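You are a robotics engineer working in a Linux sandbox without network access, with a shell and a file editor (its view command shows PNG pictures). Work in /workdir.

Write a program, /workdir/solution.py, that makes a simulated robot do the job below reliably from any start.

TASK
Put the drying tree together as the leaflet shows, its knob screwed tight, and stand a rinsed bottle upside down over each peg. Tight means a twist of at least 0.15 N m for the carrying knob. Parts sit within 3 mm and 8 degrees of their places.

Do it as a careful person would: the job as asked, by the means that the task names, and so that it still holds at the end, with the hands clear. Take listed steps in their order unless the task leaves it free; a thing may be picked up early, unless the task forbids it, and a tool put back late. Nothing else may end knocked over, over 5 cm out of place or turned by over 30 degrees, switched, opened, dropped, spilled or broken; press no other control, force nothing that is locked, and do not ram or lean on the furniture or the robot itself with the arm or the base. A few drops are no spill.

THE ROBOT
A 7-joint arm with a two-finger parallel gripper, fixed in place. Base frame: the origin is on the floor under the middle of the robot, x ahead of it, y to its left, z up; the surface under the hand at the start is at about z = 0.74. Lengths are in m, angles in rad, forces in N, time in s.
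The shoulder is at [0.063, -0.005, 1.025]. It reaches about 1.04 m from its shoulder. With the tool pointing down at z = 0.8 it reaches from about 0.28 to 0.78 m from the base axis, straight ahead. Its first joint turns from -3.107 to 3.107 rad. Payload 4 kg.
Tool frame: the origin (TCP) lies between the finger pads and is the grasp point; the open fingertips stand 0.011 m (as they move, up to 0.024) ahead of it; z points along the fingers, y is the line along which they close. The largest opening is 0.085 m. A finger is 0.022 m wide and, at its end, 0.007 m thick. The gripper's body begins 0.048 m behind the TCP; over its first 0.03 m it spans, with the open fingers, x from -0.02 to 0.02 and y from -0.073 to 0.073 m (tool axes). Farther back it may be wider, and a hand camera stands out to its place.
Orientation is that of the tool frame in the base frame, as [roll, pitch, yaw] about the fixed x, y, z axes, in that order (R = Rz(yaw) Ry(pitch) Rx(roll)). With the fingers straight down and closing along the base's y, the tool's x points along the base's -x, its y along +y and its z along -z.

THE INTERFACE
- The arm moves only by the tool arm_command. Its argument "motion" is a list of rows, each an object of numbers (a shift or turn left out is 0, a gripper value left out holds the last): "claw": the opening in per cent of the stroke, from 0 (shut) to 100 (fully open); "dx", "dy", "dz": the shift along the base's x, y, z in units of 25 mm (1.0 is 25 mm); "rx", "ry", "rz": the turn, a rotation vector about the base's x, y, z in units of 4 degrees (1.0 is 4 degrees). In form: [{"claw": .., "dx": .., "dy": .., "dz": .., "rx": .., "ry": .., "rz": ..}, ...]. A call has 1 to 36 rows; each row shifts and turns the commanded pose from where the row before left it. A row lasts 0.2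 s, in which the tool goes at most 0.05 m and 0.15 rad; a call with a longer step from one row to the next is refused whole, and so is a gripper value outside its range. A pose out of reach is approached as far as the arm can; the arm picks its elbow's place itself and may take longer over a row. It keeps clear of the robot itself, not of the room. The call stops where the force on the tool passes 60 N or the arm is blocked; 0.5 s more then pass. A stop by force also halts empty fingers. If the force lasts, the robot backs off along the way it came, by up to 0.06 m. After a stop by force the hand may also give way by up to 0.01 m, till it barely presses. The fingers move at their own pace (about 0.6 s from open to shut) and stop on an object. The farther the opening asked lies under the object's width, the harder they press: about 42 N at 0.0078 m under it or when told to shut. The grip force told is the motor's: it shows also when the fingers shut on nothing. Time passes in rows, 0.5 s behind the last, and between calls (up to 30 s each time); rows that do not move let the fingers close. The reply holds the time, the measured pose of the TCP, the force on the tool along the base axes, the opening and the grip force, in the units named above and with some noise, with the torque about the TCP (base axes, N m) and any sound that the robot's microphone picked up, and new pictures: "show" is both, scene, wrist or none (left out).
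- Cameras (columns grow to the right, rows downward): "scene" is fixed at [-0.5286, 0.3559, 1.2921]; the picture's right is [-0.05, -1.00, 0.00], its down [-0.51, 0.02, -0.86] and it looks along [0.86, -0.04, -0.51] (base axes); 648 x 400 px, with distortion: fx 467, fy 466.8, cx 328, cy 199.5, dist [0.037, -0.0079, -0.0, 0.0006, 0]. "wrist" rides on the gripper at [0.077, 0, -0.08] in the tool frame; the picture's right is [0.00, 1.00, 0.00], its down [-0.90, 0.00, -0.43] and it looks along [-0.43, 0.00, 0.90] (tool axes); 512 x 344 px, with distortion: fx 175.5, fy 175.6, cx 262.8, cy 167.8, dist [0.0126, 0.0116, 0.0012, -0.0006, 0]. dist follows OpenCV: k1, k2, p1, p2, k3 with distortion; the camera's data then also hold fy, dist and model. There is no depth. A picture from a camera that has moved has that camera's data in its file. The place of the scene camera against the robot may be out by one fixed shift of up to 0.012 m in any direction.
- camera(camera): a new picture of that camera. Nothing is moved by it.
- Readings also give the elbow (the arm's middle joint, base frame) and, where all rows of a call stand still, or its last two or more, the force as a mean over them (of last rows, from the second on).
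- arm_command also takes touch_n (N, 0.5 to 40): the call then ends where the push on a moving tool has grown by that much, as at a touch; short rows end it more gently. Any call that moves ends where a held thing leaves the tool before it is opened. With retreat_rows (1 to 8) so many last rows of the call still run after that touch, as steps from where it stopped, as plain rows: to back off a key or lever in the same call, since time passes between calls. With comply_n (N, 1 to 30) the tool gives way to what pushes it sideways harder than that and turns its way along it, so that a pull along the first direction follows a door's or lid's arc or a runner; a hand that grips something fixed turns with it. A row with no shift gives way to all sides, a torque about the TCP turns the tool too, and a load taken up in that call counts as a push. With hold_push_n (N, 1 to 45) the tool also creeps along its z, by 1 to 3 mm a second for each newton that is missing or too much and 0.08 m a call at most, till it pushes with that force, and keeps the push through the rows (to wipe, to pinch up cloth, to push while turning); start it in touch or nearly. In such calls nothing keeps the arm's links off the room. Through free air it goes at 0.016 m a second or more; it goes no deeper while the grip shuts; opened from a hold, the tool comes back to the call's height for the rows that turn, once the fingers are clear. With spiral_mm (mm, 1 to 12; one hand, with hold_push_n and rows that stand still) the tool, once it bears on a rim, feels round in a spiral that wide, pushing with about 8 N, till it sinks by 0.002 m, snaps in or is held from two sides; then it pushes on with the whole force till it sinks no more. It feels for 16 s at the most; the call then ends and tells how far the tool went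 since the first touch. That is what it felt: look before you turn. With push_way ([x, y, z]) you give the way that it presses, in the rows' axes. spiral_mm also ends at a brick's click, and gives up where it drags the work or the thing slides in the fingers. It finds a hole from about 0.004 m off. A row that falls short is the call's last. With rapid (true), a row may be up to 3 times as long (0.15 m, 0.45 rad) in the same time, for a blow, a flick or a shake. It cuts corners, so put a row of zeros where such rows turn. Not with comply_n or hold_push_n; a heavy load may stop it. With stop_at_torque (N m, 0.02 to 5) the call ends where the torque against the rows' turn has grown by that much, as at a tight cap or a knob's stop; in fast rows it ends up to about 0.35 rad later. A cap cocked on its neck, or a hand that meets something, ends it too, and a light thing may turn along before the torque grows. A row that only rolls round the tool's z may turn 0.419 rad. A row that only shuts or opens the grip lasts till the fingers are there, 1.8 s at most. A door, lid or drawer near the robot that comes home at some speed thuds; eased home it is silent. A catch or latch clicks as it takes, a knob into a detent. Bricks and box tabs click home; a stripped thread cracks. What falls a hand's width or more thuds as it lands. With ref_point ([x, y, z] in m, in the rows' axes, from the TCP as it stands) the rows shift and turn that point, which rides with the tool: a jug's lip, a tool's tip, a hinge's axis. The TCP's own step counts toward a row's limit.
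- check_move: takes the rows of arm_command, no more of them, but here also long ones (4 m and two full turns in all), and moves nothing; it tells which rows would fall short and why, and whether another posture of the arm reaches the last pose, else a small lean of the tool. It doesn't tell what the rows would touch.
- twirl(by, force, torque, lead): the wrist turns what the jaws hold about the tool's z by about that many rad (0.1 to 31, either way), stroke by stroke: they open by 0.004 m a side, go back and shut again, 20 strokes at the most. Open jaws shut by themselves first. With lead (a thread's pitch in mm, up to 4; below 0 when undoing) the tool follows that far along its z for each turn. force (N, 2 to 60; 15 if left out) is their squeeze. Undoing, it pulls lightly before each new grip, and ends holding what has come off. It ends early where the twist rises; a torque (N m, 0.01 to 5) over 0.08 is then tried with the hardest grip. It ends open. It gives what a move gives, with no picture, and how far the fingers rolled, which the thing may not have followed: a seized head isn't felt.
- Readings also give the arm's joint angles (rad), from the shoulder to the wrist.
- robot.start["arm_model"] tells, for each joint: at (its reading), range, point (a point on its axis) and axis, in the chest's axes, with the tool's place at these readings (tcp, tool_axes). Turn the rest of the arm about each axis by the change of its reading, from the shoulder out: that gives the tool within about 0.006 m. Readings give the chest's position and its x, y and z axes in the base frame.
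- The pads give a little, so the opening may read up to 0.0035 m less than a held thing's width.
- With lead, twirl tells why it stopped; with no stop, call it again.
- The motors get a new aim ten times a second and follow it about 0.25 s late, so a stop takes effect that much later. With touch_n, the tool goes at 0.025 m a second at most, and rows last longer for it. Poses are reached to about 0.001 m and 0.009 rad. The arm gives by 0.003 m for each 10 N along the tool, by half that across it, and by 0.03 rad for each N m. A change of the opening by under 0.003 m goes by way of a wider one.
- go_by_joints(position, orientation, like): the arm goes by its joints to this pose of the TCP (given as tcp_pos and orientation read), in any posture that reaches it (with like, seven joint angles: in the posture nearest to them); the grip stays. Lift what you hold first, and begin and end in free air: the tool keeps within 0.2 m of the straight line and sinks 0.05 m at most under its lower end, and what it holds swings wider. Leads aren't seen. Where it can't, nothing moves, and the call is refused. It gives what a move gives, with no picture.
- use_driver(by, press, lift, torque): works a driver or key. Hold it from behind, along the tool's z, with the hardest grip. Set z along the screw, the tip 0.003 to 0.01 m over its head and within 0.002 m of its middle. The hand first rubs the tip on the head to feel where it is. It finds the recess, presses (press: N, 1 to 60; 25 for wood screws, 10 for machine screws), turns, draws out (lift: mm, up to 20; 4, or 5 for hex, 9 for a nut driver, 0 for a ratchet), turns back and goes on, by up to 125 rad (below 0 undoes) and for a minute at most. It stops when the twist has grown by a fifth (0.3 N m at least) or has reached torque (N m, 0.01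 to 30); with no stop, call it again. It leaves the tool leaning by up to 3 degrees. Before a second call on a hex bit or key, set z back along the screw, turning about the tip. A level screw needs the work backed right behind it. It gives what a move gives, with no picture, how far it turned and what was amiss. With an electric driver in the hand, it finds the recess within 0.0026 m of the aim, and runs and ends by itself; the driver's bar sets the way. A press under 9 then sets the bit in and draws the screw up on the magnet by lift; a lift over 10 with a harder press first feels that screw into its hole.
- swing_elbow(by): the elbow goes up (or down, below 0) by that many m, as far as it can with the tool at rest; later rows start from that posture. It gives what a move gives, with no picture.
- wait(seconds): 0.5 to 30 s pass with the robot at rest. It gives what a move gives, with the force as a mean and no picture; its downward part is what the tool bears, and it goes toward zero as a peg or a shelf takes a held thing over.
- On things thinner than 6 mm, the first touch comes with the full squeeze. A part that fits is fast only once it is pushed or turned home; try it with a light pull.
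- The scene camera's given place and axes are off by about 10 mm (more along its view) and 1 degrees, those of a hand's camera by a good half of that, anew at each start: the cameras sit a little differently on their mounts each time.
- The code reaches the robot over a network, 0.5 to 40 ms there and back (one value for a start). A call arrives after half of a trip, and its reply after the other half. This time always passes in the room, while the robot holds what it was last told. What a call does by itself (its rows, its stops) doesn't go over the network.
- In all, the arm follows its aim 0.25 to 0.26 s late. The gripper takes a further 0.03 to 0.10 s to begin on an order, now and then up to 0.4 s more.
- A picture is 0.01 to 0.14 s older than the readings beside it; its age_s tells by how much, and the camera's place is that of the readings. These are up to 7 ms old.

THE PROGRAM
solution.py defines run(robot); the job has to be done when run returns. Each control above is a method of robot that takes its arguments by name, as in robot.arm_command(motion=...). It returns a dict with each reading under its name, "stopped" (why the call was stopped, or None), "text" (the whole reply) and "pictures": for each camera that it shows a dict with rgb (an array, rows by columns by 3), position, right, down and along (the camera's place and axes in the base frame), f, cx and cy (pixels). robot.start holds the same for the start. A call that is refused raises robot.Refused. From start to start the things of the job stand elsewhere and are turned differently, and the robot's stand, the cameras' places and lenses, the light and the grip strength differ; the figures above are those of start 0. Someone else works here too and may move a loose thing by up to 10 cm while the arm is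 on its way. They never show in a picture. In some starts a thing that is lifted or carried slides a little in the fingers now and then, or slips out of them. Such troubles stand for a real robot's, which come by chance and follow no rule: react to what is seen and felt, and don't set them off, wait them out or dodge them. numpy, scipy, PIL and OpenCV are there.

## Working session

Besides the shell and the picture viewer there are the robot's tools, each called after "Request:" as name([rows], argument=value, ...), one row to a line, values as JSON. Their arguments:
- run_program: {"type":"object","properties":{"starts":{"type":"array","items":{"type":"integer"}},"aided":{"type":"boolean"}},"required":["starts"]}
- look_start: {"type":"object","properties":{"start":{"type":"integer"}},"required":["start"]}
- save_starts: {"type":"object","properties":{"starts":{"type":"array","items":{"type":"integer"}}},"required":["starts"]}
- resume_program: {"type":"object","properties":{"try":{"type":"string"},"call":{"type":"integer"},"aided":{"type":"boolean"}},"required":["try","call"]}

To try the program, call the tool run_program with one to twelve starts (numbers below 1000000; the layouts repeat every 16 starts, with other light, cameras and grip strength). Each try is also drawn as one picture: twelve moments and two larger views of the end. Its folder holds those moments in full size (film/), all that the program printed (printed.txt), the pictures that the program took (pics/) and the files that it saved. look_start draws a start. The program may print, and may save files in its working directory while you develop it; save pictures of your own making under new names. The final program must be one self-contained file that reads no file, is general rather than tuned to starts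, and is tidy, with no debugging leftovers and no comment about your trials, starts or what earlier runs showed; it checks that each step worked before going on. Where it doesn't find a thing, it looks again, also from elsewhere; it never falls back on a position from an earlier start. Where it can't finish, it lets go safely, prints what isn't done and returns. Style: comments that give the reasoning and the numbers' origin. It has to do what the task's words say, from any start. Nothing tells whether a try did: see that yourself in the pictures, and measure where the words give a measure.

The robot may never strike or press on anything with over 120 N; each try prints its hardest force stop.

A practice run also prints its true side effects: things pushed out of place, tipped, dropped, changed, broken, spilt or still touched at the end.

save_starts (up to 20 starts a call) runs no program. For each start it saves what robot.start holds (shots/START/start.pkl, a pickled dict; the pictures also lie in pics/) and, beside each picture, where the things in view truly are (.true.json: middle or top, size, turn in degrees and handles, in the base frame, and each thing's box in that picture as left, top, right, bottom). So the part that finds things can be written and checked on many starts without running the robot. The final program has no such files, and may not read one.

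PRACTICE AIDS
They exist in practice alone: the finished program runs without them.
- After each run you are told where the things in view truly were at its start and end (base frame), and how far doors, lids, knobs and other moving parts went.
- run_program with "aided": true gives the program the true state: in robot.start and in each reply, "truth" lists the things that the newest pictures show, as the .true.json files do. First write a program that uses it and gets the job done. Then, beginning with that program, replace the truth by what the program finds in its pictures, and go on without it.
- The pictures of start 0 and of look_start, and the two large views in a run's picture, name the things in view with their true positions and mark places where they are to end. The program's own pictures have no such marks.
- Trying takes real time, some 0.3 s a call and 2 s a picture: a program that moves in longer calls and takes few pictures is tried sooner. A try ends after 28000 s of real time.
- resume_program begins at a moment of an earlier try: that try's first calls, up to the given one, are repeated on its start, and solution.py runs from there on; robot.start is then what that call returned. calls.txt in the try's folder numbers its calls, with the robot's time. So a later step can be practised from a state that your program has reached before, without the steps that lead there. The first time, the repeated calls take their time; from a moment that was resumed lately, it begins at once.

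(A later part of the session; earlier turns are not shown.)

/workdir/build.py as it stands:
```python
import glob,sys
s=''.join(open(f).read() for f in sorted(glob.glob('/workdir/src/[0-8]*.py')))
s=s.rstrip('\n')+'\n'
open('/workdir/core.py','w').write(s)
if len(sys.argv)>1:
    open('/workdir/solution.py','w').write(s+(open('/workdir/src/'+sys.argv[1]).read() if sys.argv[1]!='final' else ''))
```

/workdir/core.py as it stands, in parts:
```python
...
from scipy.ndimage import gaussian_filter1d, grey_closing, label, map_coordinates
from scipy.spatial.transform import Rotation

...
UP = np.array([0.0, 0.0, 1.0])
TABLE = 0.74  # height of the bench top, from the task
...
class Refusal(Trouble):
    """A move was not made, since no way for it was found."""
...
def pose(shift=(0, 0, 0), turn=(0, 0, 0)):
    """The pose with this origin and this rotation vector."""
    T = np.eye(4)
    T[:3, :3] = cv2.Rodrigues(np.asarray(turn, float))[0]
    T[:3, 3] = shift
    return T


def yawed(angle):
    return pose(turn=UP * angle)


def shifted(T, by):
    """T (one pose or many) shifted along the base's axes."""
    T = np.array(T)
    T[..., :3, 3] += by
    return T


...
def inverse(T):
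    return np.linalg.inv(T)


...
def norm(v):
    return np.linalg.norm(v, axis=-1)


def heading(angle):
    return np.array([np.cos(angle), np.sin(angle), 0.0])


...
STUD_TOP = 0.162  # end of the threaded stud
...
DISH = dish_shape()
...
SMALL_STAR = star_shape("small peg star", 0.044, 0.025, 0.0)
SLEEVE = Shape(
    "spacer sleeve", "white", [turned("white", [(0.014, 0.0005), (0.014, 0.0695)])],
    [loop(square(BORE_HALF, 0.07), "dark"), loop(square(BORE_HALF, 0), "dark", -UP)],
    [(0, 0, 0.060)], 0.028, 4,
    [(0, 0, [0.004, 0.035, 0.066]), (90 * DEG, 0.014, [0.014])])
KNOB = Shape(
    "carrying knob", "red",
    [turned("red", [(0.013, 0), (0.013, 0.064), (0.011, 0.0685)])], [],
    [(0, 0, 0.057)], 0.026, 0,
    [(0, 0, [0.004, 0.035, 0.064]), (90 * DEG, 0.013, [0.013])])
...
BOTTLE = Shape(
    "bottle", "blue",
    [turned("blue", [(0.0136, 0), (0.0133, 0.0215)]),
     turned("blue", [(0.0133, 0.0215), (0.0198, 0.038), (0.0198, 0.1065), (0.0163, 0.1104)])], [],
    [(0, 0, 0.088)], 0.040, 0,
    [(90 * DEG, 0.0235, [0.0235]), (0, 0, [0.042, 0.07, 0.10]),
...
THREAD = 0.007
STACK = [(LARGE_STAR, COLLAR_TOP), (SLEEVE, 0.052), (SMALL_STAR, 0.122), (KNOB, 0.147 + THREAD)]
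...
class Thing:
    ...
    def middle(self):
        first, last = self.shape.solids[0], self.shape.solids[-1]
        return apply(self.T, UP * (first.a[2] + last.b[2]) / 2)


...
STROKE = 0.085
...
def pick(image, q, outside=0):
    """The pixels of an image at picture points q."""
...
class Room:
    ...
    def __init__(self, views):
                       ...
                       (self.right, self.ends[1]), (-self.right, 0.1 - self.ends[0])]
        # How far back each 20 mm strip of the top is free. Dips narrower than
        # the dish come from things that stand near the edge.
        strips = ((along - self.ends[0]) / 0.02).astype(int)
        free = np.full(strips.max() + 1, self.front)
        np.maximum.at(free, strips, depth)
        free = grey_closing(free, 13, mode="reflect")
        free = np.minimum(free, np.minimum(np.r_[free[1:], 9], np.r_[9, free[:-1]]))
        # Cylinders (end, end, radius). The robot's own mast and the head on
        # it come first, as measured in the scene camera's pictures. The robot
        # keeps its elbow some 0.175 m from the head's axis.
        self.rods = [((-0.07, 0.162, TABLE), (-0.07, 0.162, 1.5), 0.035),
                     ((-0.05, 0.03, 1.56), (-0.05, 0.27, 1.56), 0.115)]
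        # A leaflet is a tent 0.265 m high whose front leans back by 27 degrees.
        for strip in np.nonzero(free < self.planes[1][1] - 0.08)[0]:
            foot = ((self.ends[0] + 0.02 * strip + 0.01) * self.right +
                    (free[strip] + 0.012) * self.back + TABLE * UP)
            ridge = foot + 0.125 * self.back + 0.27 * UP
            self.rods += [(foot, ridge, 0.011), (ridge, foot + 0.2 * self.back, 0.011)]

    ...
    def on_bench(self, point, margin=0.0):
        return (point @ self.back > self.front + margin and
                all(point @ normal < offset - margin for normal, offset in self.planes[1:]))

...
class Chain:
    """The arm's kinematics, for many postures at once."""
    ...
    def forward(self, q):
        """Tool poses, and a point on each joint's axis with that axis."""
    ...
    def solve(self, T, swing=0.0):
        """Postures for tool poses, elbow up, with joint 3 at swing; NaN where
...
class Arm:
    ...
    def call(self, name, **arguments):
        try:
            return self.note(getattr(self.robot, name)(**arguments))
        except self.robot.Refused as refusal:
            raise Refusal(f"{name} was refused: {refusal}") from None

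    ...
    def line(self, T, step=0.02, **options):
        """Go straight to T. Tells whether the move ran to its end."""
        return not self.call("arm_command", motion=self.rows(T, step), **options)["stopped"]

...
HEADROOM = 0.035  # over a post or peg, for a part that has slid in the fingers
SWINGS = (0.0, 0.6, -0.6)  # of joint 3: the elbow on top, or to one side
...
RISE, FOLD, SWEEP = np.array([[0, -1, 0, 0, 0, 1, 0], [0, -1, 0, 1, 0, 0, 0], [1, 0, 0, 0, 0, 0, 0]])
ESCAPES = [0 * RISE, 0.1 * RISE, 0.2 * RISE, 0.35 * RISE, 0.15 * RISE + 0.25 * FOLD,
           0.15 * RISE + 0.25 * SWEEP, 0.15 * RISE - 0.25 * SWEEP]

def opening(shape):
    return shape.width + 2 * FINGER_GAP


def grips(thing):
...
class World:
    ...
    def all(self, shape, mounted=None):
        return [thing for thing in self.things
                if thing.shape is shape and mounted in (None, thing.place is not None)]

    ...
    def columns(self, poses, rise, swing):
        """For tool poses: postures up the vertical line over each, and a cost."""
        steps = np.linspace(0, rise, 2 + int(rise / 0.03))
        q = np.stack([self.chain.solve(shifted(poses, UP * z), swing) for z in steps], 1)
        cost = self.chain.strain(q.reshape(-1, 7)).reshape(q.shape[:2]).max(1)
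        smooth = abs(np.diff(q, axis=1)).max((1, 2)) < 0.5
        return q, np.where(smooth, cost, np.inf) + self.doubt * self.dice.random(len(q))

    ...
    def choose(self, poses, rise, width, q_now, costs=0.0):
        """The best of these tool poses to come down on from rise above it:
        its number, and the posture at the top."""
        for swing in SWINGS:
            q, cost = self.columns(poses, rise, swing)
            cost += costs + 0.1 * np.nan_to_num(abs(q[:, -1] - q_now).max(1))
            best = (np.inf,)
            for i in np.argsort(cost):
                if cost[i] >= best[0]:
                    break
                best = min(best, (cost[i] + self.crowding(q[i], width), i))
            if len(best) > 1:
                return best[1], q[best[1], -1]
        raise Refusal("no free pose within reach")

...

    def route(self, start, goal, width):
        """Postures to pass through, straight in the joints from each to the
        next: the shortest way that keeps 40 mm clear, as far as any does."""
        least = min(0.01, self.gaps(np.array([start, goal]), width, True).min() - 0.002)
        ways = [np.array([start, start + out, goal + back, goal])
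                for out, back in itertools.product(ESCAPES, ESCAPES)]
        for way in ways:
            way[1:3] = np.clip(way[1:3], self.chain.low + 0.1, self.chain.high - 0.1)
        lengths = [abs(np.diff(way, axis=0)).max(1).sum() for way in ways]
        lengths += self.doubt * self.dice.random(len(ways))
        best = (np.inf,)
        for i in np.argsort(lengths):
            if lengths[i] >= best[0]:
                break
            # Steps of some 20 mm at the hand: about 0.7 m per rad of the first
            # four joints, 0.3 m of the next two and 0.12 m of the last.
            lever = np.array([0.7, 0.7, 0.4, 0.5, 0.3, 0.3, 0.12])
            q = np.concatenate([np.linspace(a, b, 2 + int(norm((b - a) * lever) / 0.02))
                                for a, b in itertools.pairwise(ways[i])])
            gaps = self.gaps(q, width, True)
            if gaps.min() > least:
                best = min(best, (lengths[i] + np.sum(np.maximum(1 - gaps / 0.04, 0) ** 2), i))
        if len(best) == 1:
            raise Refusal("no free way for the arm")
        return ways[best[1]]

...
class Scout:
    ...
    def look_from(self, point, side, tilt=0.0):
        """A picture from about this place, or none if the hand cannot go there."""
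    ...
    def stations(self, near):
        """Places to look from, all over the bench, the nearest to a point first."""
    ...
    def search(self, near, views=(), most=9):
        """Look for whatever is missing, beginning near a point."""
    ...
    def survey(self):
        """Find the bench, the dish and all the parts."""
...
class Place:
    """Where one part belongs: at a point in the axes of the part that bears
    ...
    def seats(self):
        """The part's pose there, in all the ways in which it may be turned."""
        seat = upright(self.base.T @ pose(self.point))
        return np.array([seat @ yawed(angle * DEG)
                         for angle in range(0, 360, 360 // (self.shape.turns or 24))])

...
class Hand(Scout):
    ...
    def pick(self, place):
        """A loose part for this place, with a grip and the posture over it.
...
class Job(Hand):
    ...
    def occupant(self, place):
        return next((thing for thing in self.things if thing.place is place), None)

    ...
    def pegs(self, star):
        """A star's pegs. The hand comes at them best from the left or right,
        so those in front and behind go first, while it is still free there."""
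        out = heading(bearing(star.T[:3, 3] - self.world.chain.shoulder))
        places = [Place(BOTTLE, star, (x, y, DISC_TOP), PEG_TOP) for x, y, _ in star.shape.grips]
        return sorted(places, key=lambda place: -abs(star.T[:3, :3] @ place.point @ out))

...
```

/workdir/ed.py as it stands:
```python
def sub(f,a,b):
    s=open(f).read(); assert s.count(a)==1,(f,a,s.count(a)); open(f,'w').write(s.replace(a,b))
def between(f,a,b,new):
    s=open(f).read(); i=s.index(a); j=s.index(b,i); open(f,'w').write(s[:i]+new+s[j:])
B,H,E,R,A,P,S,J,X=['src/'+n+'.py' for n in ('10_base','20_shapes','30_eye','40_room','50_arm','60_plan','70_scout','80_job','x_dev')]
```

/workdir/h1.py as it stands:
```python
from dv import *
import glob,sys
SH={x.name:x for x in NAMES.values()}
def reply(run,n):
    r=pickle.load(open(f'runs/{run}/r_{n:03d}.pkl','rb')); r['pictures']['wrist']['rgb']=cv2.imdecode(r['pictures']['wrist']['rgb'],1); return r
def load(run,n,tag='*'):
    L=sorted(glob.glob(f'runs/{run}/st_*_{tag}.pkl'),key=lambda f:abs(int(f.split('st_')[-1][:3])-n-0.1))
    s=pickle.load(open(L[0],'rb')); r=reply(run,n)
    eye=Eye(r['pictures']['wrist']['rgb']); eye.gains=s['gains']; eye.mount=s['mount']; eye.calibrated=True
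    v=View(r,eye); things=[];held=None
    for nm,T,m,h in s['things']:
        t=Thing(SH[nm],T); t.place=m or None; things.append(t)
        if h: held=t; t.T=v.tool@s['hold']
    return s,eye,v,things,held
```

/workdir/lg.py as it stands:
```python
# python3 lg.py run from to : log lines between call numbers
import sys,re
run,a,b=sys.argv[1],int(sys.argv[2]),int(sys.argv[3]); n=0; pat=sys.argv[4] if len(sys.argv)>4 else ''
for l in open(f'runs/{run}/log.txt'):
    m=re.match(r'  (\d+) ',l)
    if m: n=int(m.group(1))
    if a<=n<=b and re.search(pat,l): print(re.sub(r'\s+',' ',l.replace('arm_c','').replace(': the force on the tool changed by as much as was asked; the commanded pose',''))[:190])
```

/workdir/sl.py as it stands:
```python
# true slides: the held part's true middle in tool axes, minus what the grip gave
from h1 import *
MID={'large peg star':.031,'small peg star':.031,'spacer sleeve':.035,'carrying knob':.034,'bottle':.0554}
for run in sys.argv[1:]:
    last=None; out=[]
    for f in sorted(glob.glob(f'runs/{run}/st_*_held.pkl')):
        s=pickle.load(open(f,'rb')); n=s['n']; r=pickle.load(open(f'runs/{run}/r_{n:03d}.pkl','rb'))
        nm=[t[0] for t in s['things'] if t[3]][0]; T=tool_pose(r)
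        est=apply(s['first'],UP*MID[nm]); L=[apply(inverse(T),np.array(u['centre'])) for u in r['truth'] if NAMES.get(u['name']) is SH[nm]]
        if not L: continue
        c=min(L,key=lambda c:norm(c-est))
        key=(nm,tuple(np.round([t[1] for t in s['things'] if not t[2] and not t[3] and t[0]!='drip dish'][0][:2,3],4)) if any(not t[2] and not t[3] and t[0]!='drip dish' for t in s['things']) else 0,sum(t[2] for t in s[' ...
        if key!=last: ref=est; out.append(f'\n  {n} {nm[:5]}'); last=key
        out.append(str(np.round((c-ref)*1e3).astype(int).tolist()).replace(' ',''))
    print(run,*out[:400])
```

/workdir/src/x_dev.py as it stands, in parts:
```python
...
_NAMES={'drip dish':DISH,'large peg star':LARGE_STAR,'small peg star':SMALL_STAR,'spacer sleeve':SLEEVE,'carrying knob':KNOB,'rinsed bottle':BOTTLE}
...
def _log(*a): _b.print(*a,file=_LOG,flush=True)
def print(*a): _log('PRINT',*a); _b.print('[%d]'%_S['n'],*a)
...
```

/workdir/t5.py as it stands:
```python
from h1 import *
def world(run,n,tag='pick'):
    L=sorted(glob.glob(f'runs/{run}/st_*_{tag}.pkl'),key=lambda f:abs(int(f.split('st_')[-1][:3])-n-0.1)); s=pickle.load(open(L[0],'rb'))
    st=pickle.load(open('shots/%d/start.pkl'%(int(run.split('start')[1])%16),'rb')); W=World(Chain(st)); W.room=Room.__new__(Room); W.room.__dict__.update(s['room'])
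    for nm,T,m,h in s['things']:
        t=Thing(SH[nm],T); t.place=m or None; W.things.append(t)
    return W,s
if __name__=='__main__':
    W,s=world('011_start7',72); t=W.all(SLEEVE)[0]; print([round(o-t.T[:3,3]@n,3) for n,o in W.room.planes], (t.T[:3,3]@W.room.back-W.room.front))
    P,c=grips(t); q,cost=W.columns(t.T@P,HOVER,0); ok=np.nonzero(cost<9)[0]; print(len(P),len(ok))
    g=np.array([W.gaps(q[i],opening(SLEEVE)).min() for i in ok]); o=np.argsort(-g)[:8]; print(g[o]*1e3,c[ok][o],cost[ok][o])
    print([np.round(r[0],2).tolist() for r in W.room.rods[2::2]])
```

```bash
cd /workdir && cat > t12.py <<'EOF'
from t5 import *
import re,ast
def segd(a,b,c,d):
    s=np.linspace(0,1,41)[:,None]; P=a+s*(b-a); u=d-c; t=np.clip((P-c)@u/(u@u),0,1)[:,None]; return norm(P-c-t*u).min()
acc=[];ref=[]
for f in sorted(glob.glob('runs/01[0-9]_*/log.txt')):
    k=int(f.split('start')[1].split('/')[0]); ch=Chain(pickle.load(open('shots/%d/start.pkl'%(k%16),'rb')))
    for l in open(f):
        if 'REFUSED' in l:
            m=re.findall(r'\[[^\]]*\]',l); a,b=map(lambda s:np.array(ast.literal_eval(s)),m[-2:])
            if abs(a-b).max()>0.6: continue
            q=b; L=ref
        elif 'go_by' in l and ' q [' in l: q=np.array(ast.literal_eval(re.search(r' q (\[[^\]]*\])',l).group(1))); L=acc
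        else: continue
        T,J,_=ch.forward(q[None]); J=J[0]
        L.append((segd(J[1],J[3],np.array([-.07,.162,.74]),np.array([-.07,.162,1.5])),segd(J[1],J[3],np.array([-.05,.03,1.56]),np.array([-.05,.27,1.56])),segd(J[3],J[5],np.array([-.07,.162,.74]),np.array([-.07,.162,1.5])),k,q))
print(len(acc))
for k in (0,1,2):
    print('acc',[(round(x[0]*1e3),round(x[1]*1e3),round(x[2]*1e3),x[3]) for x in sorted(acc,key=lambda x:x[k])[:10]])
for x in ref: print('ref',round(x[0]*1e3),round(x[1]*1e3),round(x[2]*1e3),x[3],x[4])
EOF
python3 t12.py; python3 - <<'EOF'
import pickle,numpy as np
for k in range(16):
    s=pickle.load(open(f'/workdir/shots/{k}/start.pkl','rb')); print(k,s['chest position'],np.round(s['pictures']['scene']['position'],2),s['tcp_pos'])
EOF
```

```text
2807
acc [(101, 340, 207, 6), (103, 205, 119, 16), (104, 292, 185, 16), (110, 273, 178, 16), (112, 197, 120, 16), (112, 218, 137, 16), (113, 202, 125, 16), (113, 271, 179, 16), (114, 304, 198, 14), (115, 263, 174, 19)]
acc [(205, 147, 205, 2), (210, 147, 209, 2), (204, 153, 204, 2), (183, 155, 127, 7), (183, 156, 129, 7), (208, 159, 208, 2), (213, 159, 205, 3), (213, 159, 206, 3), (212, 160, 212, 13), (210, 160, 210, 2)]
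acc [(103, 205, 119, 16), (121, 179, 120, 1), (112, 197, 120, 16), (121, 187, 121, 14), (119, 196, 125, 9), (113, 202, 125, 16), (124, 190, 125, 11), (133, 177, 126, 10), (135, 177, 127, 10), (183, 155, 127, 7)]
ref 113 170 109 10 [1.72 0.37 0.   1.96 0.97 1.49 0.75]
ref 113 170 109 10 [1.72 0.37 0.   1.96 0.97 1.49 0.75]
ref 113 170 109 10 [1.72 0.37 0.   1.96 0.97 1.49 0.75]
ref 113 170 109 10 [1.72 0.37 0.   1.96 0.97 1.49 0.75]
ref 113 170 109 10 [1.72 0.37 0.   1.96 0.97 1.49 0.75]
ref 113 170 109 10 [1.72 0.37 0.   1.96 0.97 1.49 0.75]
ref 113 170 109 10 [1.72 0.37 0.   1.96 0.97 1.49 0.75]
ref 113 170 109 10 [1.72 0.37 0.   1.96 0.97 1.49 0.75]
ref 113 170 109 10 [1.72 0.37 0.   1.96 0.97 1.49 0.75]
ref 130 168 117 10 [1.67 0.29 0.   1.91 0.89 1.44 0.88]
ref 130 168 117 10 [1.67 0.29 0.   1.91 0.89 1.44 0.88]
ref 130 168 117 10 [1.67 0.29 0.   1.91 0.89 1.44 0.88]
ref 127 171 119 10 [1.66 0.32 0.   1.73 0.9  1.57 0.93]
ref 127 171 119 10 [1.66 0.32 0.   1.73 0.9  1.57 0.93]
ref 127 171 119 10 [1.66 0.32 0.   1.73 0.9  1.57 0.93]
ref 127 171 119 10 [1.66 0.32 0.   1.73 0.9  1.57 0.93]
ref 127 171 119 10 [1.66 0.32 0.   1.73 0.9  1.57 0.93]
ref 127 171 119 10 [1.66 0.32 0.   1.73 0.9  1.57 0.93]
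ref 127 171 119 10 [1.66 0.32 0.   1.73 0.9  1.57 0.93]
ref 95 178 96 16 [1.8  0.49 0.   1.61 0.67 1.75 0.72]
ref 104 189 109 16 [1.75 0.53 0.02 1.53 0.55 1.76 0.97]
ref 95 178 96 16 [1.8  0.49 0.   1.61 0.67 1.75 0.72]
ref 104 189 109 16 [1.75 0.53 0.02 1.53 0.55 1.76 0.97]
ref 104 189 109 16 [1.75 0.53 0.02 1.53 0.55 1.76 0.97]
0 [-0.0001, 0.0001, 1.0249] [-0.53  0.36  1.29] [0.4087, 0.2688, 1.0905]
1 [0.0001, 0.0002, 1.0247] [-0.63  0.62  1.58] [0.281, 0.3639, 1.0446]
2 [0.0003, -0.0001, 1.0248] [-0.07  0.68  1.44] [0.4601, -0.0075, 1.0653]
3 [-0.0001, -0.0001, 1.0249] [-0.51  0.48  1.21] [0.2971, 0.3012, 1.0311]
4 [0.0, -0.0001, 1.0246] [-1.04  0.58  1.71] [0.0833, 0.4521, 1.0695]
5 [-0.0001, -0.0001, 1.0247] [-0.05  0.06  2.1 ] [0.3434, 0.3297, 1.0741]
6 [0.0, 0.0001, 1.025] [-0.25  0.52  1.58] [0.4757, 0.2626, 1.0279]
7 [0.0, -0.0001, 1.0248] [-0.63  0.37  1.62] [0.0622, 0.4635, 1.0536]
8 [0.0001, 0.0, 1.0249] [-0.68  0.63  1.66] [0.3253, 0.2993, 1.0051]
9 [0.0001, -0.0, 1.0247] [-0.24  0.26  1.58] [0.4705, 0.0973, 1.0114]
10 [-0.0002, -0.0001, 1.0249] [-0.35  0.32  1.59] [0.2509, 0.3853, 1.0818]
11 [0.0, -0.0001, 1.0249] [0.14 0.2  1.79] [0.2714, 0.3711, 0.9975]
12 [0.0002, -0.0, 1.0249] [ 0.38 -0.25  1.66] [0.1677, 0.4282, 1.0347]
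13 [0.0002, 0.0, 1.025] [0.03 0.48 1.57] [0.4245, 0.1769, 1.0316]
14 [0.0001, 0.0001, 1.0246] [-0.5   0.51  1.27] [0.2333, 0.3965, 1.0205]
15 [-0.0002, 0.0, 1.0248] [-0.12  0.45  1.43] [0.2746, -0.3687, 1.0678]
```

```bash
cd /workdir && python3 lg.py 012_start6 333 348 | cut -c1-170; for r in runs/012_*; do echo $r $(grep -E "go_by|arm_c" $r/log.txt | grep -oE " w[0-9]+\.[0-9]" | sort | uniq -c | awk '{w=substr($2,2)+0; if ((w>15.2&&w<25.4)||(w>28.8&&w<37.5)||(w>38.8&&w<39.3)||(w>41&&w<51)|| w<13.5) printf "%s:%s ",w,$1}'); done; python3 sl.py 012_start6 012_start16 | cut -c1-200
```

```text
 333 828s pic d [-0.4 0.1 0.5] z313.0 F [-0.16, 0.16, -0.09] w52.3 
 TREE drip d [-0.2 0.1 -0.1] lean 0.0/0 yaw -1.9 0/0.00 large [-0.6 -0.4 -0.7] lean 0.6/0 yaw -0.4 0/0.00 small [-0.1 -0.3 -0.6] lean 0.2/0 yaw 0.5 16/0.69 
 TRACK bottle [-0.2 -0.5 -1.1] lean 0.1/180 90/1.00 off [ 0.1 1. -0.2] 
TAKE bottle [430.7 289.4 763.4] lean 90 real 1187s 
 334 829s claw61 d [ 0. 0. -0.2] z312.8 F [0.06, 0.1, 0.16] w52.3 
 335 831s go_by d [ 110.2 -123.9 94. ] q [1.4, 0.52, -0.04, 1.57, 1.23, 1.61, 0.9] z406.8 F [0.0, -0.3, 0.6] w52.3 
 336 838s go_by d [ 19.2 -91.1 -190.3] q [0.99, 0.74, -0.0, 1.31, 0.53, 1.58, -0.96] z216.5 F [0.2, -0.4, -0.8] w52.3 
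 337 844s go_by d [ 31.7 31.2 -97.4] q [0.58, 0.94, 0.04, 1.06, -0.19, 1.55, -2.81] z119.1 F [0.3, -0.2, -0.3] w52.3 
 338 845s pic d [-0.1 0.1 0.3] z119.4 F [0.14, -0.22, -0.03] w52.3 
 TRACK bottle [ 0.1 -0.7 -0.7] lean 90.0/90 128/0.98 
 SETTLE bottle [ 0.2 -0.7 -0.6] lean 90.0/90 127/0.98 
 340 846s d [ 0. -0.1 -0.7] res [-0.3 0.2 -0.5 -0.1 0.2 -0.1] z118.7 F [-0.9, 0.2, -0.2] w52.3 
 341 850s touch d [ 0.6 0.2 -79.5] res [ 0.3 0.4 -0. -0.1 0.2 -0.1] z39.2 F [0.3, 0.5, 1.1] w52.3 
 342 851s claw0 d [0.1 0. 0.1] z39.3 F [0.19, -0.02, -0.07] w37.9 
 343 852s pic d [0. 0. 0.] z39.3 F [-0.4, 0.09, -0.09] w37.9 
 344 854s d [-0.1 -0.5 78.9] res [-0.1 -0.5 -0.5 -0.1 -0.1 0. ] z118.2 F [1.1, -0.6, -1.1] w37.9 
 SEEMING [-0.1 0.4 -1.8 -0.1 1.3 0.4] 0.90 
PUT at [ -0. -44. 7.5] slant 70 camz -0.94 
 345 858s go_by d [-47. 13.1 124.9] q [0.33, 0.72, 0.01, 1.34, -0.69, 1.58, -1.84] z243.1 F [0.1, 0.0, 0.3] w37.9 
 346 861s go_by d [ 15.1 -3.8 160.2] q [0.08, 0.49, -0.01, 1.64, -1.2, 1.61, -0.87] z403.3 F [-0.8, 0.0, -0.7] w37.9 
 347 863s go_by d [-43.9 95.1 -89.9] q [0.32, 0.64, -0.03, 1.63, -1.19, 1.45, -0.87] z313.4 F [0.7, 0.0, -0.4] w37.9 
 348 865s pic d [-0.8 1.3 -0.3] z313.1 F [-0.12, 0.17, -0.16] w37.9 
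 HELD bottle [ 0.1 -0.8 0. ] lean 0.6/177 97/0.92 cl 0.90/0.90 change [-1.3 0.8 0.5 -0.1 -0.5 0.2] 
 TREE drip d [-0.2 0.1 -0.1] lean 0.0/0 yaw -1.9 0/0.00 large [-0.6 -0.4 -0.7] lean 0.6/0 yaw -0.4 0/0.00 small [-0.1 -0.3 -0.6] lean 0.2/0 yaw 0.5 26/0.88 
runs/012_start16 0.1:8 0.2:7 16.6:1 39.2:15
runs/012_start17 38.9:15
runs/012_start18
runs/012_start19
runs/012_start21 37.3:6
runs/012_start24
runs/012_start31 39:11
runs/012_start4
runs/012_start43 38.9:5 39:1
runs/012_start6
runs/012_start7
runs/012_start9
012_start6 
  41 large [0,0,3] [1,0,3] [1,-1,2] 
  64 space [1,0,0] [0,0,0] [1,1,0] 
  87 small [1,-1,0] [0,-1,0] [1,0,-1] [1,-1,0] 
  117 carry [2,0,1] [2,0,2] [1,0,1] 
  160 bottl [1,0,-1] [0,0,-1] [0,0,-1] 
  188 bottl [0,0,-1] [1,0,-1] [0,0,-1] 
  214 bottl [0,-1,-1] [1,-1,-1] [0,-1,-1] 
  242 bottl [1,0,-1] [0,0,-1] [0,0,-1] 
  269 bottl [0,0,0] [1,-1,0] [0,0,-1] 
  295 bottl [0,0,0] [0,0,-1] [0,0,-1] 
  322 bottl [0,0,0] [0,0,0] [1,0,0] 
  348 bottl [-1,0,1] [-1,0,1] [0,0,1]
012_start16 
  74 large [0,0,0] [1,0,0] [1,0,-1] 
  98 space [0,0,-1] [0,-1,0] [0,0,0] 
  140 small [0,1,0] [1,1,0] [1,0,0] 
  164 carry [0,0,0] [0,0,-1] [0,0,-1] 
  205 bottl [0,-1,-1] [0,1,-1] [0,0,-1] 
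  233 bottl [1,1,-1] [1,1,-1] [0,1,0] 
  261 bottl [0,-1,-1] [1,0,-1] [1,0,-1] 
  289 bottl [1,0,-1] [1,0,-1] [1,0,0] 
  326 bottl [2,0,-1] [2,0,0] [1,-1,-1] 
  351 bottl [1,-1,0] [1,-1,0] [0,0,-1] 
  376 bottl [2,-1,-4] [2,0,-4] [2,0,-4] 
  402 bottl [2,1,0] [1,1,-1] [2,1,0]
```

```bash
cd /workdir && rm -rf src_v3 && cp -r src src_v3 && cat > e1.py <<'EOF'
from ed import *
sub(B,"from scipy.spatial.transform import Rotation","from scipy.sparse.csgraph import dijkstra\nfrom scipy.spatial.transform import Rotation")
between(R,"        # Cylinders (end, end, radius).","        # A leaflet is a tent",
'''        # Cylinders (end, end, radius). The robot's own mast and the head on
        # it come first, as measured in the scene camera's pictures, and wider
        # at the elbow's height: the robot keeps that 0.12 m from the mast's
        # axis and 0.175 m from the head's.
        self.rods = [((-0.07, 0.162, TABLE), (-0.07, 0.162, 1.3), 0.035),
                     ((-0.07, 0.162, 1.33), (-0.07, 0.162, 1.5), 0.062),
                     ((-0.05, 0.03, 1.56), (-0.05, 0.27, 1.56), 0.115)]
''')
between(P,"ESCAPES = [","\n\n\ndef opening",
'''ESCAPES = np.array([0.1 * RISE, 0.2 * RISE, 0.35 * RISE, 0.15 * RISE + 0.25 * FOLD,
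                    0.15 * RISE + 0.25 * SWEEP, 0.15 * RISE - 0.25 * SWEEP])
LEVER = np.array([0.7, 0.7, 0.4, 0.5, 0.3, 0.3, 0.12])  # m at the hand per rad of each joint''')
sub(P,'''        for swing in SWINGS:
            q_take, take = self.columns(thing.T @ poses, hover, swing)
            usable = np.nonzero(take < np.inf)[0]
            if len(usable) == 0:
                continue
            q_put, put = self.columns((seats[None] @ poses[usable, None]).reshape(-1, 4, 4), rise, 0)
''','''        for swing, put_swing in itertools.product(SWINGS, SWINGS):
            q_take, take = self.columns(thing.T @ poses, hover, swing)
            usable = np.nonzero(take < np.inf)[0]
            if len(usable) == 0:
                continue
            puts = (seats[None] @ poses[usable, None]).reshape(-1, 4, 4)
            q_put, put = self.columns(puts, rise, put_swing)
''')
s=open(P).read(); i=s.index("    def route(self")
open(P,'w').write(s[:i]+'''    def escapes(self, q):
        """Postures near q that may lead out of a tight place; straight up, too."""
        T = self.chain.forward(q[None])[0][0]
        raised = self.chain.solve(np.array([shifted(T, UP * z) for z in (0.06, 0.13)]), q[2])
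        return [near for near in (*raised, *(q + ESCAPES)) if abs(near - q).max() < 0.8]

    def route(self, start, goal, width):
        """Postures to pass through, straight in the joints from each to the
        next. Where the escapes give no way, random detours are added."""
        least = min(0.01, self.gaps(np.array([start, goal]), width, True).min() - 0.002)
        near = np.array(self.escapes(start) + self.escapes(goal))
        detours = (start + goal) / 2 + 0.3 * RISE + self.dice.normal(0, 0.4, (30, 7))
        for vias in (near, np.r_[near, detours]):
            vias = np.clip(vias, self.chain.low + 0.1, self.chain.high - 0.1)
            postures = np.r_[[start, goal], vias[self.gaps(vias, width, True) > least]]
            way = self.shortest(postures, width, least)
            if way:
                return postures[way]
        raise Refusal("no free way for the arm")

    def shortest(self, postures, width, least):
        """The shortest way from posture 0 to posture 1 that keeps 40 mm clear,
        as far as any does. A leg is checked, in steps of 20 mm at the hand,
        only once it lies on the best way so far."""
        cost = 0.15 + abs(postures[:, None] - postures).max(2)
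        cost += self.doubt * self.dice.random(cost.shape)
        checked = set()
        while True:
            total, before = dijkstra(cost, indices=0, return_predecessors=True)
            if total[1] == np.inf:
                return None
            way = [1]
            while way[0] != 0:
                way.insert(0, before[way[0]])
            legs = set(itertools.pairwise(way)) - checked
            if not legs:
                return way
            checked |= legs
            for i, k in legs:
                a, b = postures[i], postures[k]
                gaps = self.gaps(np.linspace(a, b, 2 + int(norm((b - a) * LEVER) / 0.02)), width, True)
                crowding = np.sum(np.maximum(1 - gaps / 0.04, 0) ** 2)
                cost[i, k] += crowding if gaps.min() > least else np.inf
''')
sub(J,"for angle in range(0, 360, 360 // (self.shape.turns or 24))])","for angle in np.arange(0, 360, 360 / (self.shape.turns or 48))])")
EOF
python3 e1.py && python3 build.py && cat > t13.py <<'EOF'
# offline planning Monte Carlo: whole sequence with displaced dishes
from t5 import *
import sys
RUNS={0:'012_start16',1:'012_start17',2:'012_start18',3:'012_start19',4:'012_start4',5:'012_start21',6:'012_start6',7:'012_start7',8:'012_start24',9:'012_start9',10:'011_start10',11:'012_start43',12:'011_start12',13:'011_start13',14:'011_start14',15:'012_start31'}
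MAST=[((-0.07, 0.162, TABLE), (-0.07, 0.162, 1.3), 0.035),((-0.07, 0.162, 1.33), (-0.07, 0.162, 1.5), 0.062),((-0.05, 0.03, 1.56), (-0.05, 0.27, 1.56), 0.115)]
def setup(k,seed):
    W,s=world(RUNS[k],0); W.room.rods=MAST+W.room.rods[2:]
    job=Job.__new__(Job); job.world=W; job.things=W.things; job.dish=W.all(DISH)[0]
    st=pickle.load(open('shots/%d/start.pkl'%k,'rb'))
    rng=np.random.default_rng(seed*100+k)
    import json
    tr=json.load(open(glob.glob(f'shots/{k}/**/*scene*.true.json',recursive=True)[0])); tr=tr['things'] if isinstance(tr,dict) else tr
    if seed:
        was=job.dish.T
        if k in (0,1,7): was=was.copy(); was[:2,3]={0:(.311,.361),1:(.443,.279),7:(.453,.361)}[k]
        for _ in range(200):
            T=shifted(was,heading(rng.uniform(0,7))*rng.uniform(.05,.1))@yawed(rng.normal(0,.08))
            if W.room.on_bench(T[:3,3],.09) and all(norm((t.middle()-T[:3,3])[:2])>.125+{'large peg star':.08,'small peg star':.05,'bottle':.035}.get(t.shape.name,.02) for t in W.things if t is not job.dish) and min(norm((np.array(r[0])-T[:3,3])[:2]) for r in W.room.rods)>.13: job.dish.T=T; break
    return job,W,s['q']
def sim(k,seed):
    job,W,q=setup(k,seed); out=[]; legs=0; tmax=0
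    def fill(pl):
        nonlocal q,legs,tmax
        for att in range(3):
            W.doubt=.15*att; W.held=None; t0=time.time()
            try:
                t,g,q1=job.pick(pl); w=opening(t.shape); way=W.route(q,q1,w)
                W.held=t; W.hold=inverse(g)
                i,q2=W.choose(pl.seats()@g,pl.depth+HEADROOM,w,q1); way2=W.route(q1,q2,t.shape.width)
                W.held=None; t.T=pl.seats()[i]; t.place=pl; q=q2; legs+=len(way)+len(way2)-2; tmax=max(tmax,time.time()-t0); return t
            except Trouble as e: err=str(e); W.held=None; out.append('.')
        out.append(f'{pl.shape.name[:6]}@{(pl.seats()[0][:3,3]-job.dish.T[:3,3]).round(2)}:{err[:14]}')
    places=[Place(sh,job.dish,(0,0,h),STUD_TOP) for sh,h in STACK]
    got=[fill(p) for p in places]
    if all(got):
        got[3].T=shifted(got[3].T,-UP*THREAD)
        for p in [peg for pl in places[::2] for peg in job.pegs(job.occupant(pl))]: fill(p)
    print(k,seed,job.dish.T[:2,3].round(2),'legs',legs,'tmax %.1f'%tmax,*out,flush=True)
if __name__=='__main__':
    for seed in map(int,sys.argv[1].split(',')):
        for k in (map(int,sys.argv[2].split(',')) if len(sys.argv)>2 else range(16)): sim(k,seed)
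EOF
export OMP_NUM_THREADS=1 OPENBLAS_NUM_THREADS=1; (timeout 560 python3 t13.py 0 > o0.txt 2>&1 & timeout 560 python3 t13.py 1 > o1.txt 2>&1; wait); cat o0.txt o1.txt
```

```text
0 0 [0.22 0.36] legs 48 tmax 5.4
1 0 [0.45 0.35] legs 44 tmax 3.2
2 0 [0.4  0.08] legs 51 tmax 3.8
3 0 [0.3  0.34] legs 51 tmax 3.6
4 0 [0.4  0.37] legs 52 tmax 4.2
5 0 [ 0.42 -0.02] legs 48 tmax 3.2
6 0 [0.35 0.47] legs 49 tmax 3.4
7 0 [0.45 0.42] legs 45 tmax 3.1
8 0 [0.32 0.4 ] legs 50 tmax 3.8
9 0 [0.37 0.28] legs 49 tmax 2.9
10 0 [0.31 0.34] legs 50 tmax 3.4
11 0 [0.43 0.36] legs 48 tmax 3.8
12 0 [0.38 0.29] legs 51 tmax 3.6
13 0 [ 0.4  -0.03] legs 51 tmax 3.4
14 0 [0.34 0.44] legs 47 tmax 3.1
15 0 [ 0.4  -0.13] legs 51 tmax 3.6
0 1 [0.29 0.29] legs 49 tmax 3.9
1 1 [0.44 0.37] legs 45 tmax 3.3
2 1 [0.35 0.01] legs 56 tmax 4.8
3 1 [0.26 0.3 ] legs 51 tmax 5.0
4 1 [0.38 0.45] legs 50 tmax 4.3
5 1 [0.38 0.06] legs 50 tmax 4.4
6 1 [0.31 0.51] legs 50 tmax 3.7
7 1 [0.41 0.4 ] legs 47 tmax 4.4
8 1 [0.28 0.36] legs 52 tmax 5.0
9 1 [0.37 0.22] legs 51 tmax 3.1
10 1 [0.26 0.32] legs 48 tmax 3.9
11 1 [0.46 0.31] legs 49 tmax 20.6
12 1 [0.33 0.27] legs 53 tmax 4.3
13 1 [0.37 0.02] legs 48 tmax 7.7
14 1 [0.27 0.44] legs 49 tmax 5.9
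15 1 [ 0.45 -0.11] legs 52 tmax 4.0
```

```bash
cd /workdir && export OMP_NUM_THREADS=1 OPENBLAS_NUM_THREADS=1; cp core.py core_mc.py; mkdir -p mc && cp core.py dv.py h1.py t5.py t13.py mont.py mc/ && ln -sfn ../runs mc/runs && ln -sfn ../shots mc/shots && (cd mc && nohup python3 t13.py 2,3,4,5,6,7 > o2.txt 2>&1 &) 
cat > src/x_drop1.py <<'EOF'
# experiment: drop each kind of part, photograph it
def run(robot):
    job=Job(robot); job.survey(); W=job.world; arm=job.arm
    rng=np.random.default_rng(int(abs(robot.start['tcp_pos'][0])*1e4))
    for shape in (KNOB,SLEEVE,BOTTLE,SMALL_STAR,BOTTLE):
        try:
            if shape is BOTTLE: pl=Place(BOTTLE,job.dish,(0.06,0.06,0.03),0.08)
            else: pl=Place(shape,job.dish,(0,0,.12),STUD_TOP)
            t,g,q=job.pick(pl); job.take(t,g,q)
            at=t.middle(); to=job.dish.T[:3,3]-at; to[2]=0; to/=norm(to)
            d=to*rng.uniform(0,.04)+UP*rng.uniform(-.02,.04)
            T=shifted(arm.T,d)@pose(turn=(0,rng.choice([-1,1])*rng.uniform(.1,.3),0))
            rows=arm.rows(T,.02); rows=[dict(r) for r in rows]; rows[-1]['claw']=100*(shape.width+.02)/STROKE
            arm.call('arm_command',motion=rows+[{'dx':0.}]*5)
            _log('DROPPED',shape.name,at*1e3,arm.reply.get('heard'))
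            W.held=None; job.things.remove(t); arm.line(shifted(arm.T,UP*.1))
            for st in job.stations(at)[:3]:
                job.look_from(*st)
            for u in _S['truth']:
                if _NAMES.get(u['name']) is shape: _log('TRUE',u['name'],u['centre'],u['tilt'],u['yaw'])
        except Trouble as e: print(e)
EOF
cat src/x_dev.py src/x_drop1.py > src/x_tmp.py && python3 build.py x_tmp.py && python3 -c "import solution" && rm -f log.txt
```

```text
(no output)
```

Request:
run_program(starts=[0,2,3,5,8,10], aided=true)

```text
start 0: the program ran to its end; ended at 261 s after 112 calls; force stops 0; side effects: none; picture: runs/013_start0/film.png
truly, at the start (base frame, m): drip dish middle [0.311, 0.361, 0.821], turned -45.0 degrees; large peg star middle [0.203, 0.646, 0.771], turned -65.0 degrees; spacer sleeve middle [0.593, 0.169, 0.775], turned 123.0 degrees; small peg star middle [0.437, 0.526, 0.771], turned -61.0 degrees; rinsed bottle middle [-0.031, 0.601, 0.764], turned -46.0 degrees; rinsed bottle middle [0.011, 0.558, 0.764], turned -46.0 degrees; rinsed bottle middle [0.052, 0.515, 0.764], turned -46.0 degrees; rinsed bottle middle [0.094, 0.472, 0.764], turned -46.0 degrees; rinsed bottle middle [0.408, 0.157, 0.764], turned -36.0 degrees; rinsed bottle middle [0.457, 0.122, 0.764], turned -36.0 degrees; rinsed bottle middle [0.505, 0.086, 0.764], turned -36.0 degrees; rinsed bottle middle [0.553, 0.05, 0.764], turned -36.0 degrees; carrying knob middle [0.527, 0.267, 0.774], turned -148.0 degrees; drying tree leaflet middle [0.669, 0.308, 0.873], turned -45.0 degrees; bottle tray middle [0.481, 0.104, 0.747], turned -36.0 degrees
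truly, at the end (base frame, m): drip dish middle [0.311, 0.361, 0.821], turned -45.0 degrees; large peg star middle [0.203, 0.646, 0.771], turned -65.0 degrees; spacer sleeve middle [0.54, 0.228, 0.754], turned 25.0 degrees; small peg star middle [0.429, 0.523, 0.771], turned -64.0 degrees; rinsed bottle middle [-0.027, 0.604, 0.764], turned -46.0 degrees; rinsed bottle middle [0.031, 0.548, 0.768], turned -47.0 degrees; rinsed bottle middle [0.053, 0.515, 0.764], turned -47.0 degrees; rinsed bottle middle [0.095, 0.471, 0.764], turned -46.0 degrees; rinsed bottle middle [0.408, 0.157, 0.764], turned -36.0 degrees; rinsed bottle middle [0.457, 0.122, 0.764], turned -36.0 degrees; rinsed bottle middle [0.505, 0.086, 0.764], turned -36.0 degrees; rinsed bottle middle [0.553, 0.05, 0.764], turned -36.0 degrees; carrying knob middle [0.517, 0.203, 0.753], turned 28.0 degrees; bottle tray middle [0.032, 0.536, 0.747], turned -46.0 degrees; tap spigot middle [-0.138, 0.788, 0.774], turned -45.0 degrees; vent cap middle [-0.093, 0.833, 0.758], turned -45.0 degrees

start 2: the program ran to its end; ended at 282 s after 106 calls; force stops 0; side effects: none; picture: runs/013_start2/film.png
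truly, at the start (base frame, m): drip dish middle [0.402, 0.081, 0.821], turned 174.0 degrees; large peg star middle [0.577, 0.461, 0.771], turned 156.0 degrees; spacer sleeve middle [0.581, 0.059, 0.775], turned -7.0 degrees; small peg star middle [0.619, 0.241, 0.771], turned 162.0 degrees; rinsed bottle middle [0.371, 0.469, 0.764], turned -87.0 degrees; rinsed bottle middle [0.375, 0.409, 0.764], turned -87.0 degrees; rinsed bottle middle [0.377, 0.349, 0.764], turned -87.0 degrees; rinsed bottle middle [0.38, 0.289, 0.764], turned -87.0 degrees; rinsed bottle middle [0.376, -0.157, 0.764], turned -72.0 degrees; rinsed bottle middle [0.394, -0.214, 0.764], turned -72.0 degrees; rinsed bottle middle [0.413, -0.271, 0.764], turned -72.0 degrees; rinsed bottle middle [0.431, -0.328, 0.764], turned -72.0 degrees; carrying knob middle [0.678, 0.12, 0.774], turned 165.0 degrees; drying tree leaflet middle [0.641, -0.205, 0.873], turned -90.0 degrees; bottle tray middle [0.404, -0.243, 0.747], turned -72.0 degrees
truly, at the end (base frame, m): drip dish middle [0.402, 0.081, 0.821], turned 174.0 degrees; large peg star middle [0.577, 0.461, 0.771], turned 156.0 degrees; spacer sleeve middle [0.536, 0.023, 0.754], turned -9.0 degrees; small peg star middle [0.606, 0.23, 0.771], turned 160.0 degrees; rinsed bottle middle [0.379, 0.447, 0.768], turned -87.0 degrees; rinsed bottle middle [0.374, 0.408, 0.764], turned -88.0 degrees; rinsed bottle middle [0.377, 0.349, 0.764], turned -87.0 degrees; rinsed bottle middle [0.38, 0.289, 0.764], turned -87.0 degrees; rinsed bottle middle [0.376, -0.157, 0.764], turned -72.0 degrees; rinsed bottle middle [0.394, -0.214, 0.764], turned -72.0 degrees; rinsed bottle middle [0.413, -0.271, 0.764], turned -72.0 degrees; rinsed bottle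 middle [0.431, -0.328, 0.764], turned -72.0 degrees; carrying knob middle [0.619, 0.02, 0.755], turned -126.0 degrees; bottle tray middle [0.376, 0.379, 0.747], turned -87.0 degrees; strainer cup middle [0.345, 0.705, 0.771], turned -90.0 degrees; vent cap middle [0.473, 0.705, 0.758], turned -90.0 degrees
[106] the hand touched something on its way to the bottle

start 3: the program ran to its end; ended at 263 s after 106 calls; force stops 0; side effects: none; picture: runs/013_start3/film.png
truly, at the start (base frame, m): drip dish middle [0.302, 0.338, 0.821], turned -44.0 degrees; large peg star middle [0.225, 0.753, 0.771], turned 129.0 degrees; spacer sleeve middle [0.475, 0.295, 0.775], turned -66.0 degrees; small peg star middle [0.377, 0.608, 0.771], turned -82.0 degrees; rinsed bottle middle [0.042, 0.59, 0.764], turned -46.0 degrees; rinsed bottle middle [0.084, 0.547, 0.764], turned -46.0 degrees; rinsed bottle middle [0.125, 0.503, 0.764], turned -46.0 degrees; rinsed bottle middle [0.167, 0.46, 0.764], turned -46.0 degrees; rinsed bottle middle [0.434, 0.193, 0.764], turned -47.0 degrees; rinsed bottle middle [0.474, 0.149, 0.764], turned -47.0 degrees; rinsed bottle middle [0.515, 0.105, 0.764], turned -47.0 degrees; rinsed bottle middle [0.556, 0.061, 0.764], turned -47.0 degrees; carrying knob middle [0.425, 0.48, 0.774], turned -155.0 degrees; bottle tray middle [0.495, 0.127, 0.747], turned -47.0 degrees; bottle tray middle [0.104, 0.525, 0.747], turned -46.0 degrees; drying tree leaflet middle [0.659, 0.308, 0.873], turned -45.0 degrees
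truly, at the end (base frame, m): drip dish middle [0.302, 0.338, 0.821], turned -44.0 degrees; large peg star middle [0.225, 0.753, 0.771], turned 129.0 degrees; spacer sleeve middle [0.384, 0.287, 0.769], turned 8.0 degrees; small peg star middle [0.344, 0.591, 0.771], turned -90.0 degrees; rinsed bottle middle [0.056, 0.573, 0.768], turned -46.0 degrees; rinsed bottle middle [0.084, 0.546, 0.764], turned -47.0 degrees; rinsed bottle middle [0.125, 0.503, 0.764], turned -46.0 degrees; rinsed bottle middle [0.166, 0.46, 0.764], turned -46.0 degrees; rinsed bottle middle [0.434, 0.193, 0.764], turned -47.0 degrees; rinsed bottle middle [0.474, 0.149, 0.764], turned -47.0 degrees; rinsed bottle middle [0.515, 0.105, 0.764], turned -47.0 degrees; rinsed bottle middle [0.556, 0.061, 0.764], turned -47.0 degrees; carrying knob middle [0.365, 0.394, 0.766], turned -49.0 degrees; bottle tray middle [0.104, 0.525, 0.747], turned -46.0 degrees; tap parts board middle [-0.173, 0.817, 0.758], turned -45.0 degrees
[106] the hand touched something on its way to the bottle

start 5: the program ran to its end; ended at 284 s after 117 calls; force stops 0; side effects: none; picture: runs/013_start5/film.png
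truly, at the start (base frame, m): drip dish middle [0.416, -0.015, 0.821], turned -92.0 degrees; large peg star middle [0.586, 0.366, 0.771], turned -93.0 degrees; spacer sleeve middle [0.605, -0.012, 0.775], turned -25.0 degrees; small peg star middle [0.652, 0.191, 0.771], turned 86.0 degrees; rinsed bottle middle [0.385, 0.401, 0.764], turned -100.0 degrees; rinsed bottle middle [0.375, 0.341, 0.764], turned -100.0 degrees; rinsed bottle middle [0.365, 0.282, 0.764], turned -100.0 degrees; rinsed bottle middle [0.355, 0.223, 0.764], turned -100.0 degrees; rinsed bottle middle [0.386, -0.19, 0.764], turned -88.0 degrees; rinsed bottle middle [0.389, -0.25, 0.764], turned -88.0 degrees; rinsed bottle middle [0.391, -0.31, 0.764], turned -88.0 degrees; rinsed bottle middle [0.393, -0.37, 0.764], turned -88.0 degrees; carrying knob middle [0.505, -0.25, 0.774], turned -80.0 degrees; bottle tray middle [0.37, 0.312, 0.747], turned -100.0 degrees; strainer cup middle [0.345, 0.605, 0.771], turned -90.0 degrees; tap spigot middle [0.41, 0.605, 0.774], turned -90.0 degrees
truly, at the end (base frame, m): drip dish middle [0.416, -0.015, 0.821], turned -92.0 degrees; large peg star middle [0.586, 0.366, 0.771], turned -93.0 degrees; spacer sleeve middle [0.611, 0.051, 0.754], turned -22.0 degrees; small peg star middle [0.636, 0.141, 0.771], turned 91.0 degrees; rinsed bottle middle [0.389, 0.378, 0.768], turned -100.0 degrees; rinsed bottle middle [0.375, 0.341, 0.764], turned -100.0 degrees; rinsed bottle middle [0.365, 0.282, 0.764], turned -100.0 degrees; rinsed bottle middle [0.355, 0.223, 0.764], turned -100.0 degrees; rinsed bottle middle [0.387, -0.191, 0.764], turned -88.0 degrees; rinsed bottle middle [0.389, -0.251, 0.764], turned -88.0 degrees; rinsed bottle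 middle [0.391, -0.311, 0.764], turned -87.0 degrees; rinsed bottle middle [0.397, -0.37, 0.764], turned -88.0 degrees; carrying knob middle [0.531, -0.327, 0.753], turned -14.0 degrees; drying tree leaflet middle [0.645, -0.305, 0.873], turned -90.0 degrees; bottle tray middle [0.39, -0.281, 0.747], turned -88.0 degrees

start 8: the program ran to its end; ended at 223 s after 93 calls; force stops 0; side effects: none; picture: runs/013_start8/film.png
truly, at the start (base frame, m): drip dish middle [0.317, 0.395, 0.821], turned -44.0 degrees; large peg star middle [0.189, 0.76, 0.771], turned -44.0 degrees; spacer sleeve middle [0.489, 0.332, 0.775], turned 81.0 degrees; small peg star middle [0.335, 0.661, 0.771], turned -19.0 degrees; rinsed bottle middle [0.041, 0.633, 0.764], turned -49.0 degrees; rinsed bottle middle [0.08, 0.587, 0.764], turned -49.0 degrees; rinsed bottle middle [0.119, 0.542, 0.764], turned -49.0 degrees; rinsed bottle middle [0.158, 0.496, 0.764], turned -49.0 degrees; rinsed bottle middle [0.408, 0.235, 0.764], turned -45.0 degrees; rinsed bottle middle [0.451, 0.192, 0.764], turned -45.0 degrees; rinsed bottle middle [0.493, 0.15, 0.764], turned -45.0 degrees; rinsed bottle middle [0.536, 0.108, 0.764], turned -45.0 degrees; carrying knob middle [0.4, 0.526, 0.774], turned 133.0 degrees; bottle tray middle [0.472, 0.171, 0.747], turned -45.0 degrees; drying tree leaflet middle [0.703, 0.342, 0.873], turned -44.0 degrees; bottle tray middle [0.099, 0.565, 0.747], turned -49.0 degrees
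truly, at the end (base frame, m): drip dish middle [0.317, 0.395, 0.821], turned -44.0 degrees; large peg star middle [0.189, 0.76, 0.771], turned -44.0 degrees; spacer sleeve middle [0.429, 0.329, 0.758], turned -98.0 degrees; small peg star middle [0.334, 0.663, 0.771], turned -21.0 degrees; rinsed bottle middle [0.055, 0.617, 0.768], turned -50.0 degrees; rinsed bottle middle [0.08, 0.587, 0.764], turned -50.0 degrees; rinsed bottle middle [0.119, 0.542, 0.764], turned -49.0 degrees; rinsed bottle middle [0.158, 0.496, 0.764], turned -49.0 degrees; rinsed bottle middle [0.404, 0.23, 0.764], turned -45.0 degrees; rinsed bottle middle [0.45, 0.192, 0.764], turned -45.0 degrees; rinsed bottle middle [0.493, 0.15, 0.764], turned -45.0 degrees; rinsed bottle middle [0.536, 0.108, 0.764], turned -45.0 degrees; bottle tray middle [0.099, 0.565, 0.747], turned -49.0 degrees; tap spigot middle [-0.103, 0.824, 0.774], turned -45.0 degrees; strainer cup middle [-0.148, 0.778, 0.771], turned -45.0 degrees; vent cap middle [-0.058, 0.868, 0.758], turned -45.0 degrees
[86] the hand touched something on its way to the small peg star
[93] the hand touched something on its way to the bottle

start 10: the program ran to its end; ended at 240 s after 100 calls; force stops 0; side effects: none; picture: runs/013_start10/film.png
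truly, at the start (base frame, m): drip dish middle [0.315, 0.343, 0.821], turned -44.0 degrees; large peg star middle [0.172, 0.751, 0.771], turned 124.0 degrees; spacer sleeve middle [0.59, -0.035, 0.775], turned -145.0 degrees; small peg star middle [0.309, 0.628, 0.771], turned -53.0 degrees; rinsed bottle middle [-0.01, 0.641, 0.764], turned -56.0 degrees; rinsed bottle middle [0.024, 0.591, 0.764], turned -56.0 degrees; rinsed bottle middle [0.057, 0.542, 0.764], turned -56.0 degrees; rinsed bottle middle [0.091, 0.492, 0.764], turned -56.0 degrees; rinsed bottle middle [0.409, 0.182, 0.764], turned -45.0 degrees; rinsed bottle middle [0.451, 0.14, 0.764], turned -45.0 degrees; rinsed bottle middle [0.493, 0.098, 0.764], turned -45.0 degrees; rinsed bottle middle [0.536, 0.055, 0.764], turned -45.0 degrees; carrying knob middle [0.443, 0.484, 0.774], turned -91.0 degrees; bottle tray middle [0.041, 0.567, 0.747], turned -56.0 degrees
truly, at the end (base frame, m): drip dish middle [0.315, 0.343, 0.821], turned -44.0 degrees; large peg star middle [0.172, 0.751, 0.771], turned 124.0 degrees; small peg star middle [0.317, 0.605, 0.771], turned -56.0 degrees; rinsed bottle middle [-0.01, 0.64, 0.764], turned -56.0 degrees; rinsed bottle middle [0.04, 0.578, 0.768], turned -52.0 degrees; rinsed bottle middle [0.058, 0.541, 0.764], turned -56.0 degrees; rinsed bottle middle [0.091, 0.491, 0.764], turned -56.0 degrees; rinsed bottle middle [0.409, 0.182, 0.764], turned -45.0 degrees; rinsed bottle middle [0.451, 0.14, 0.764], turned -45.0 degrees; rinsed bottle middle [0.493, 0.098, 0.764], turned -45.0 degrees; carrying knob middle [0.415, 0.428, 0.753], turned 28.0 degrees; bottle tray middle [0.041, 0.566, 0.747], turned -56.0 degrees; tap spigot middle [-0.138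, 0.788, 0.774], turned -45.0 degrees; vent cap middle [-0.093, 0.833, 0.758], turned -45.0 degrees; strainer cup middle [-0.184, 0.742, 0.771], turned -45.0 degrees
[45] no spacer sleeve that can be gripped was found
```

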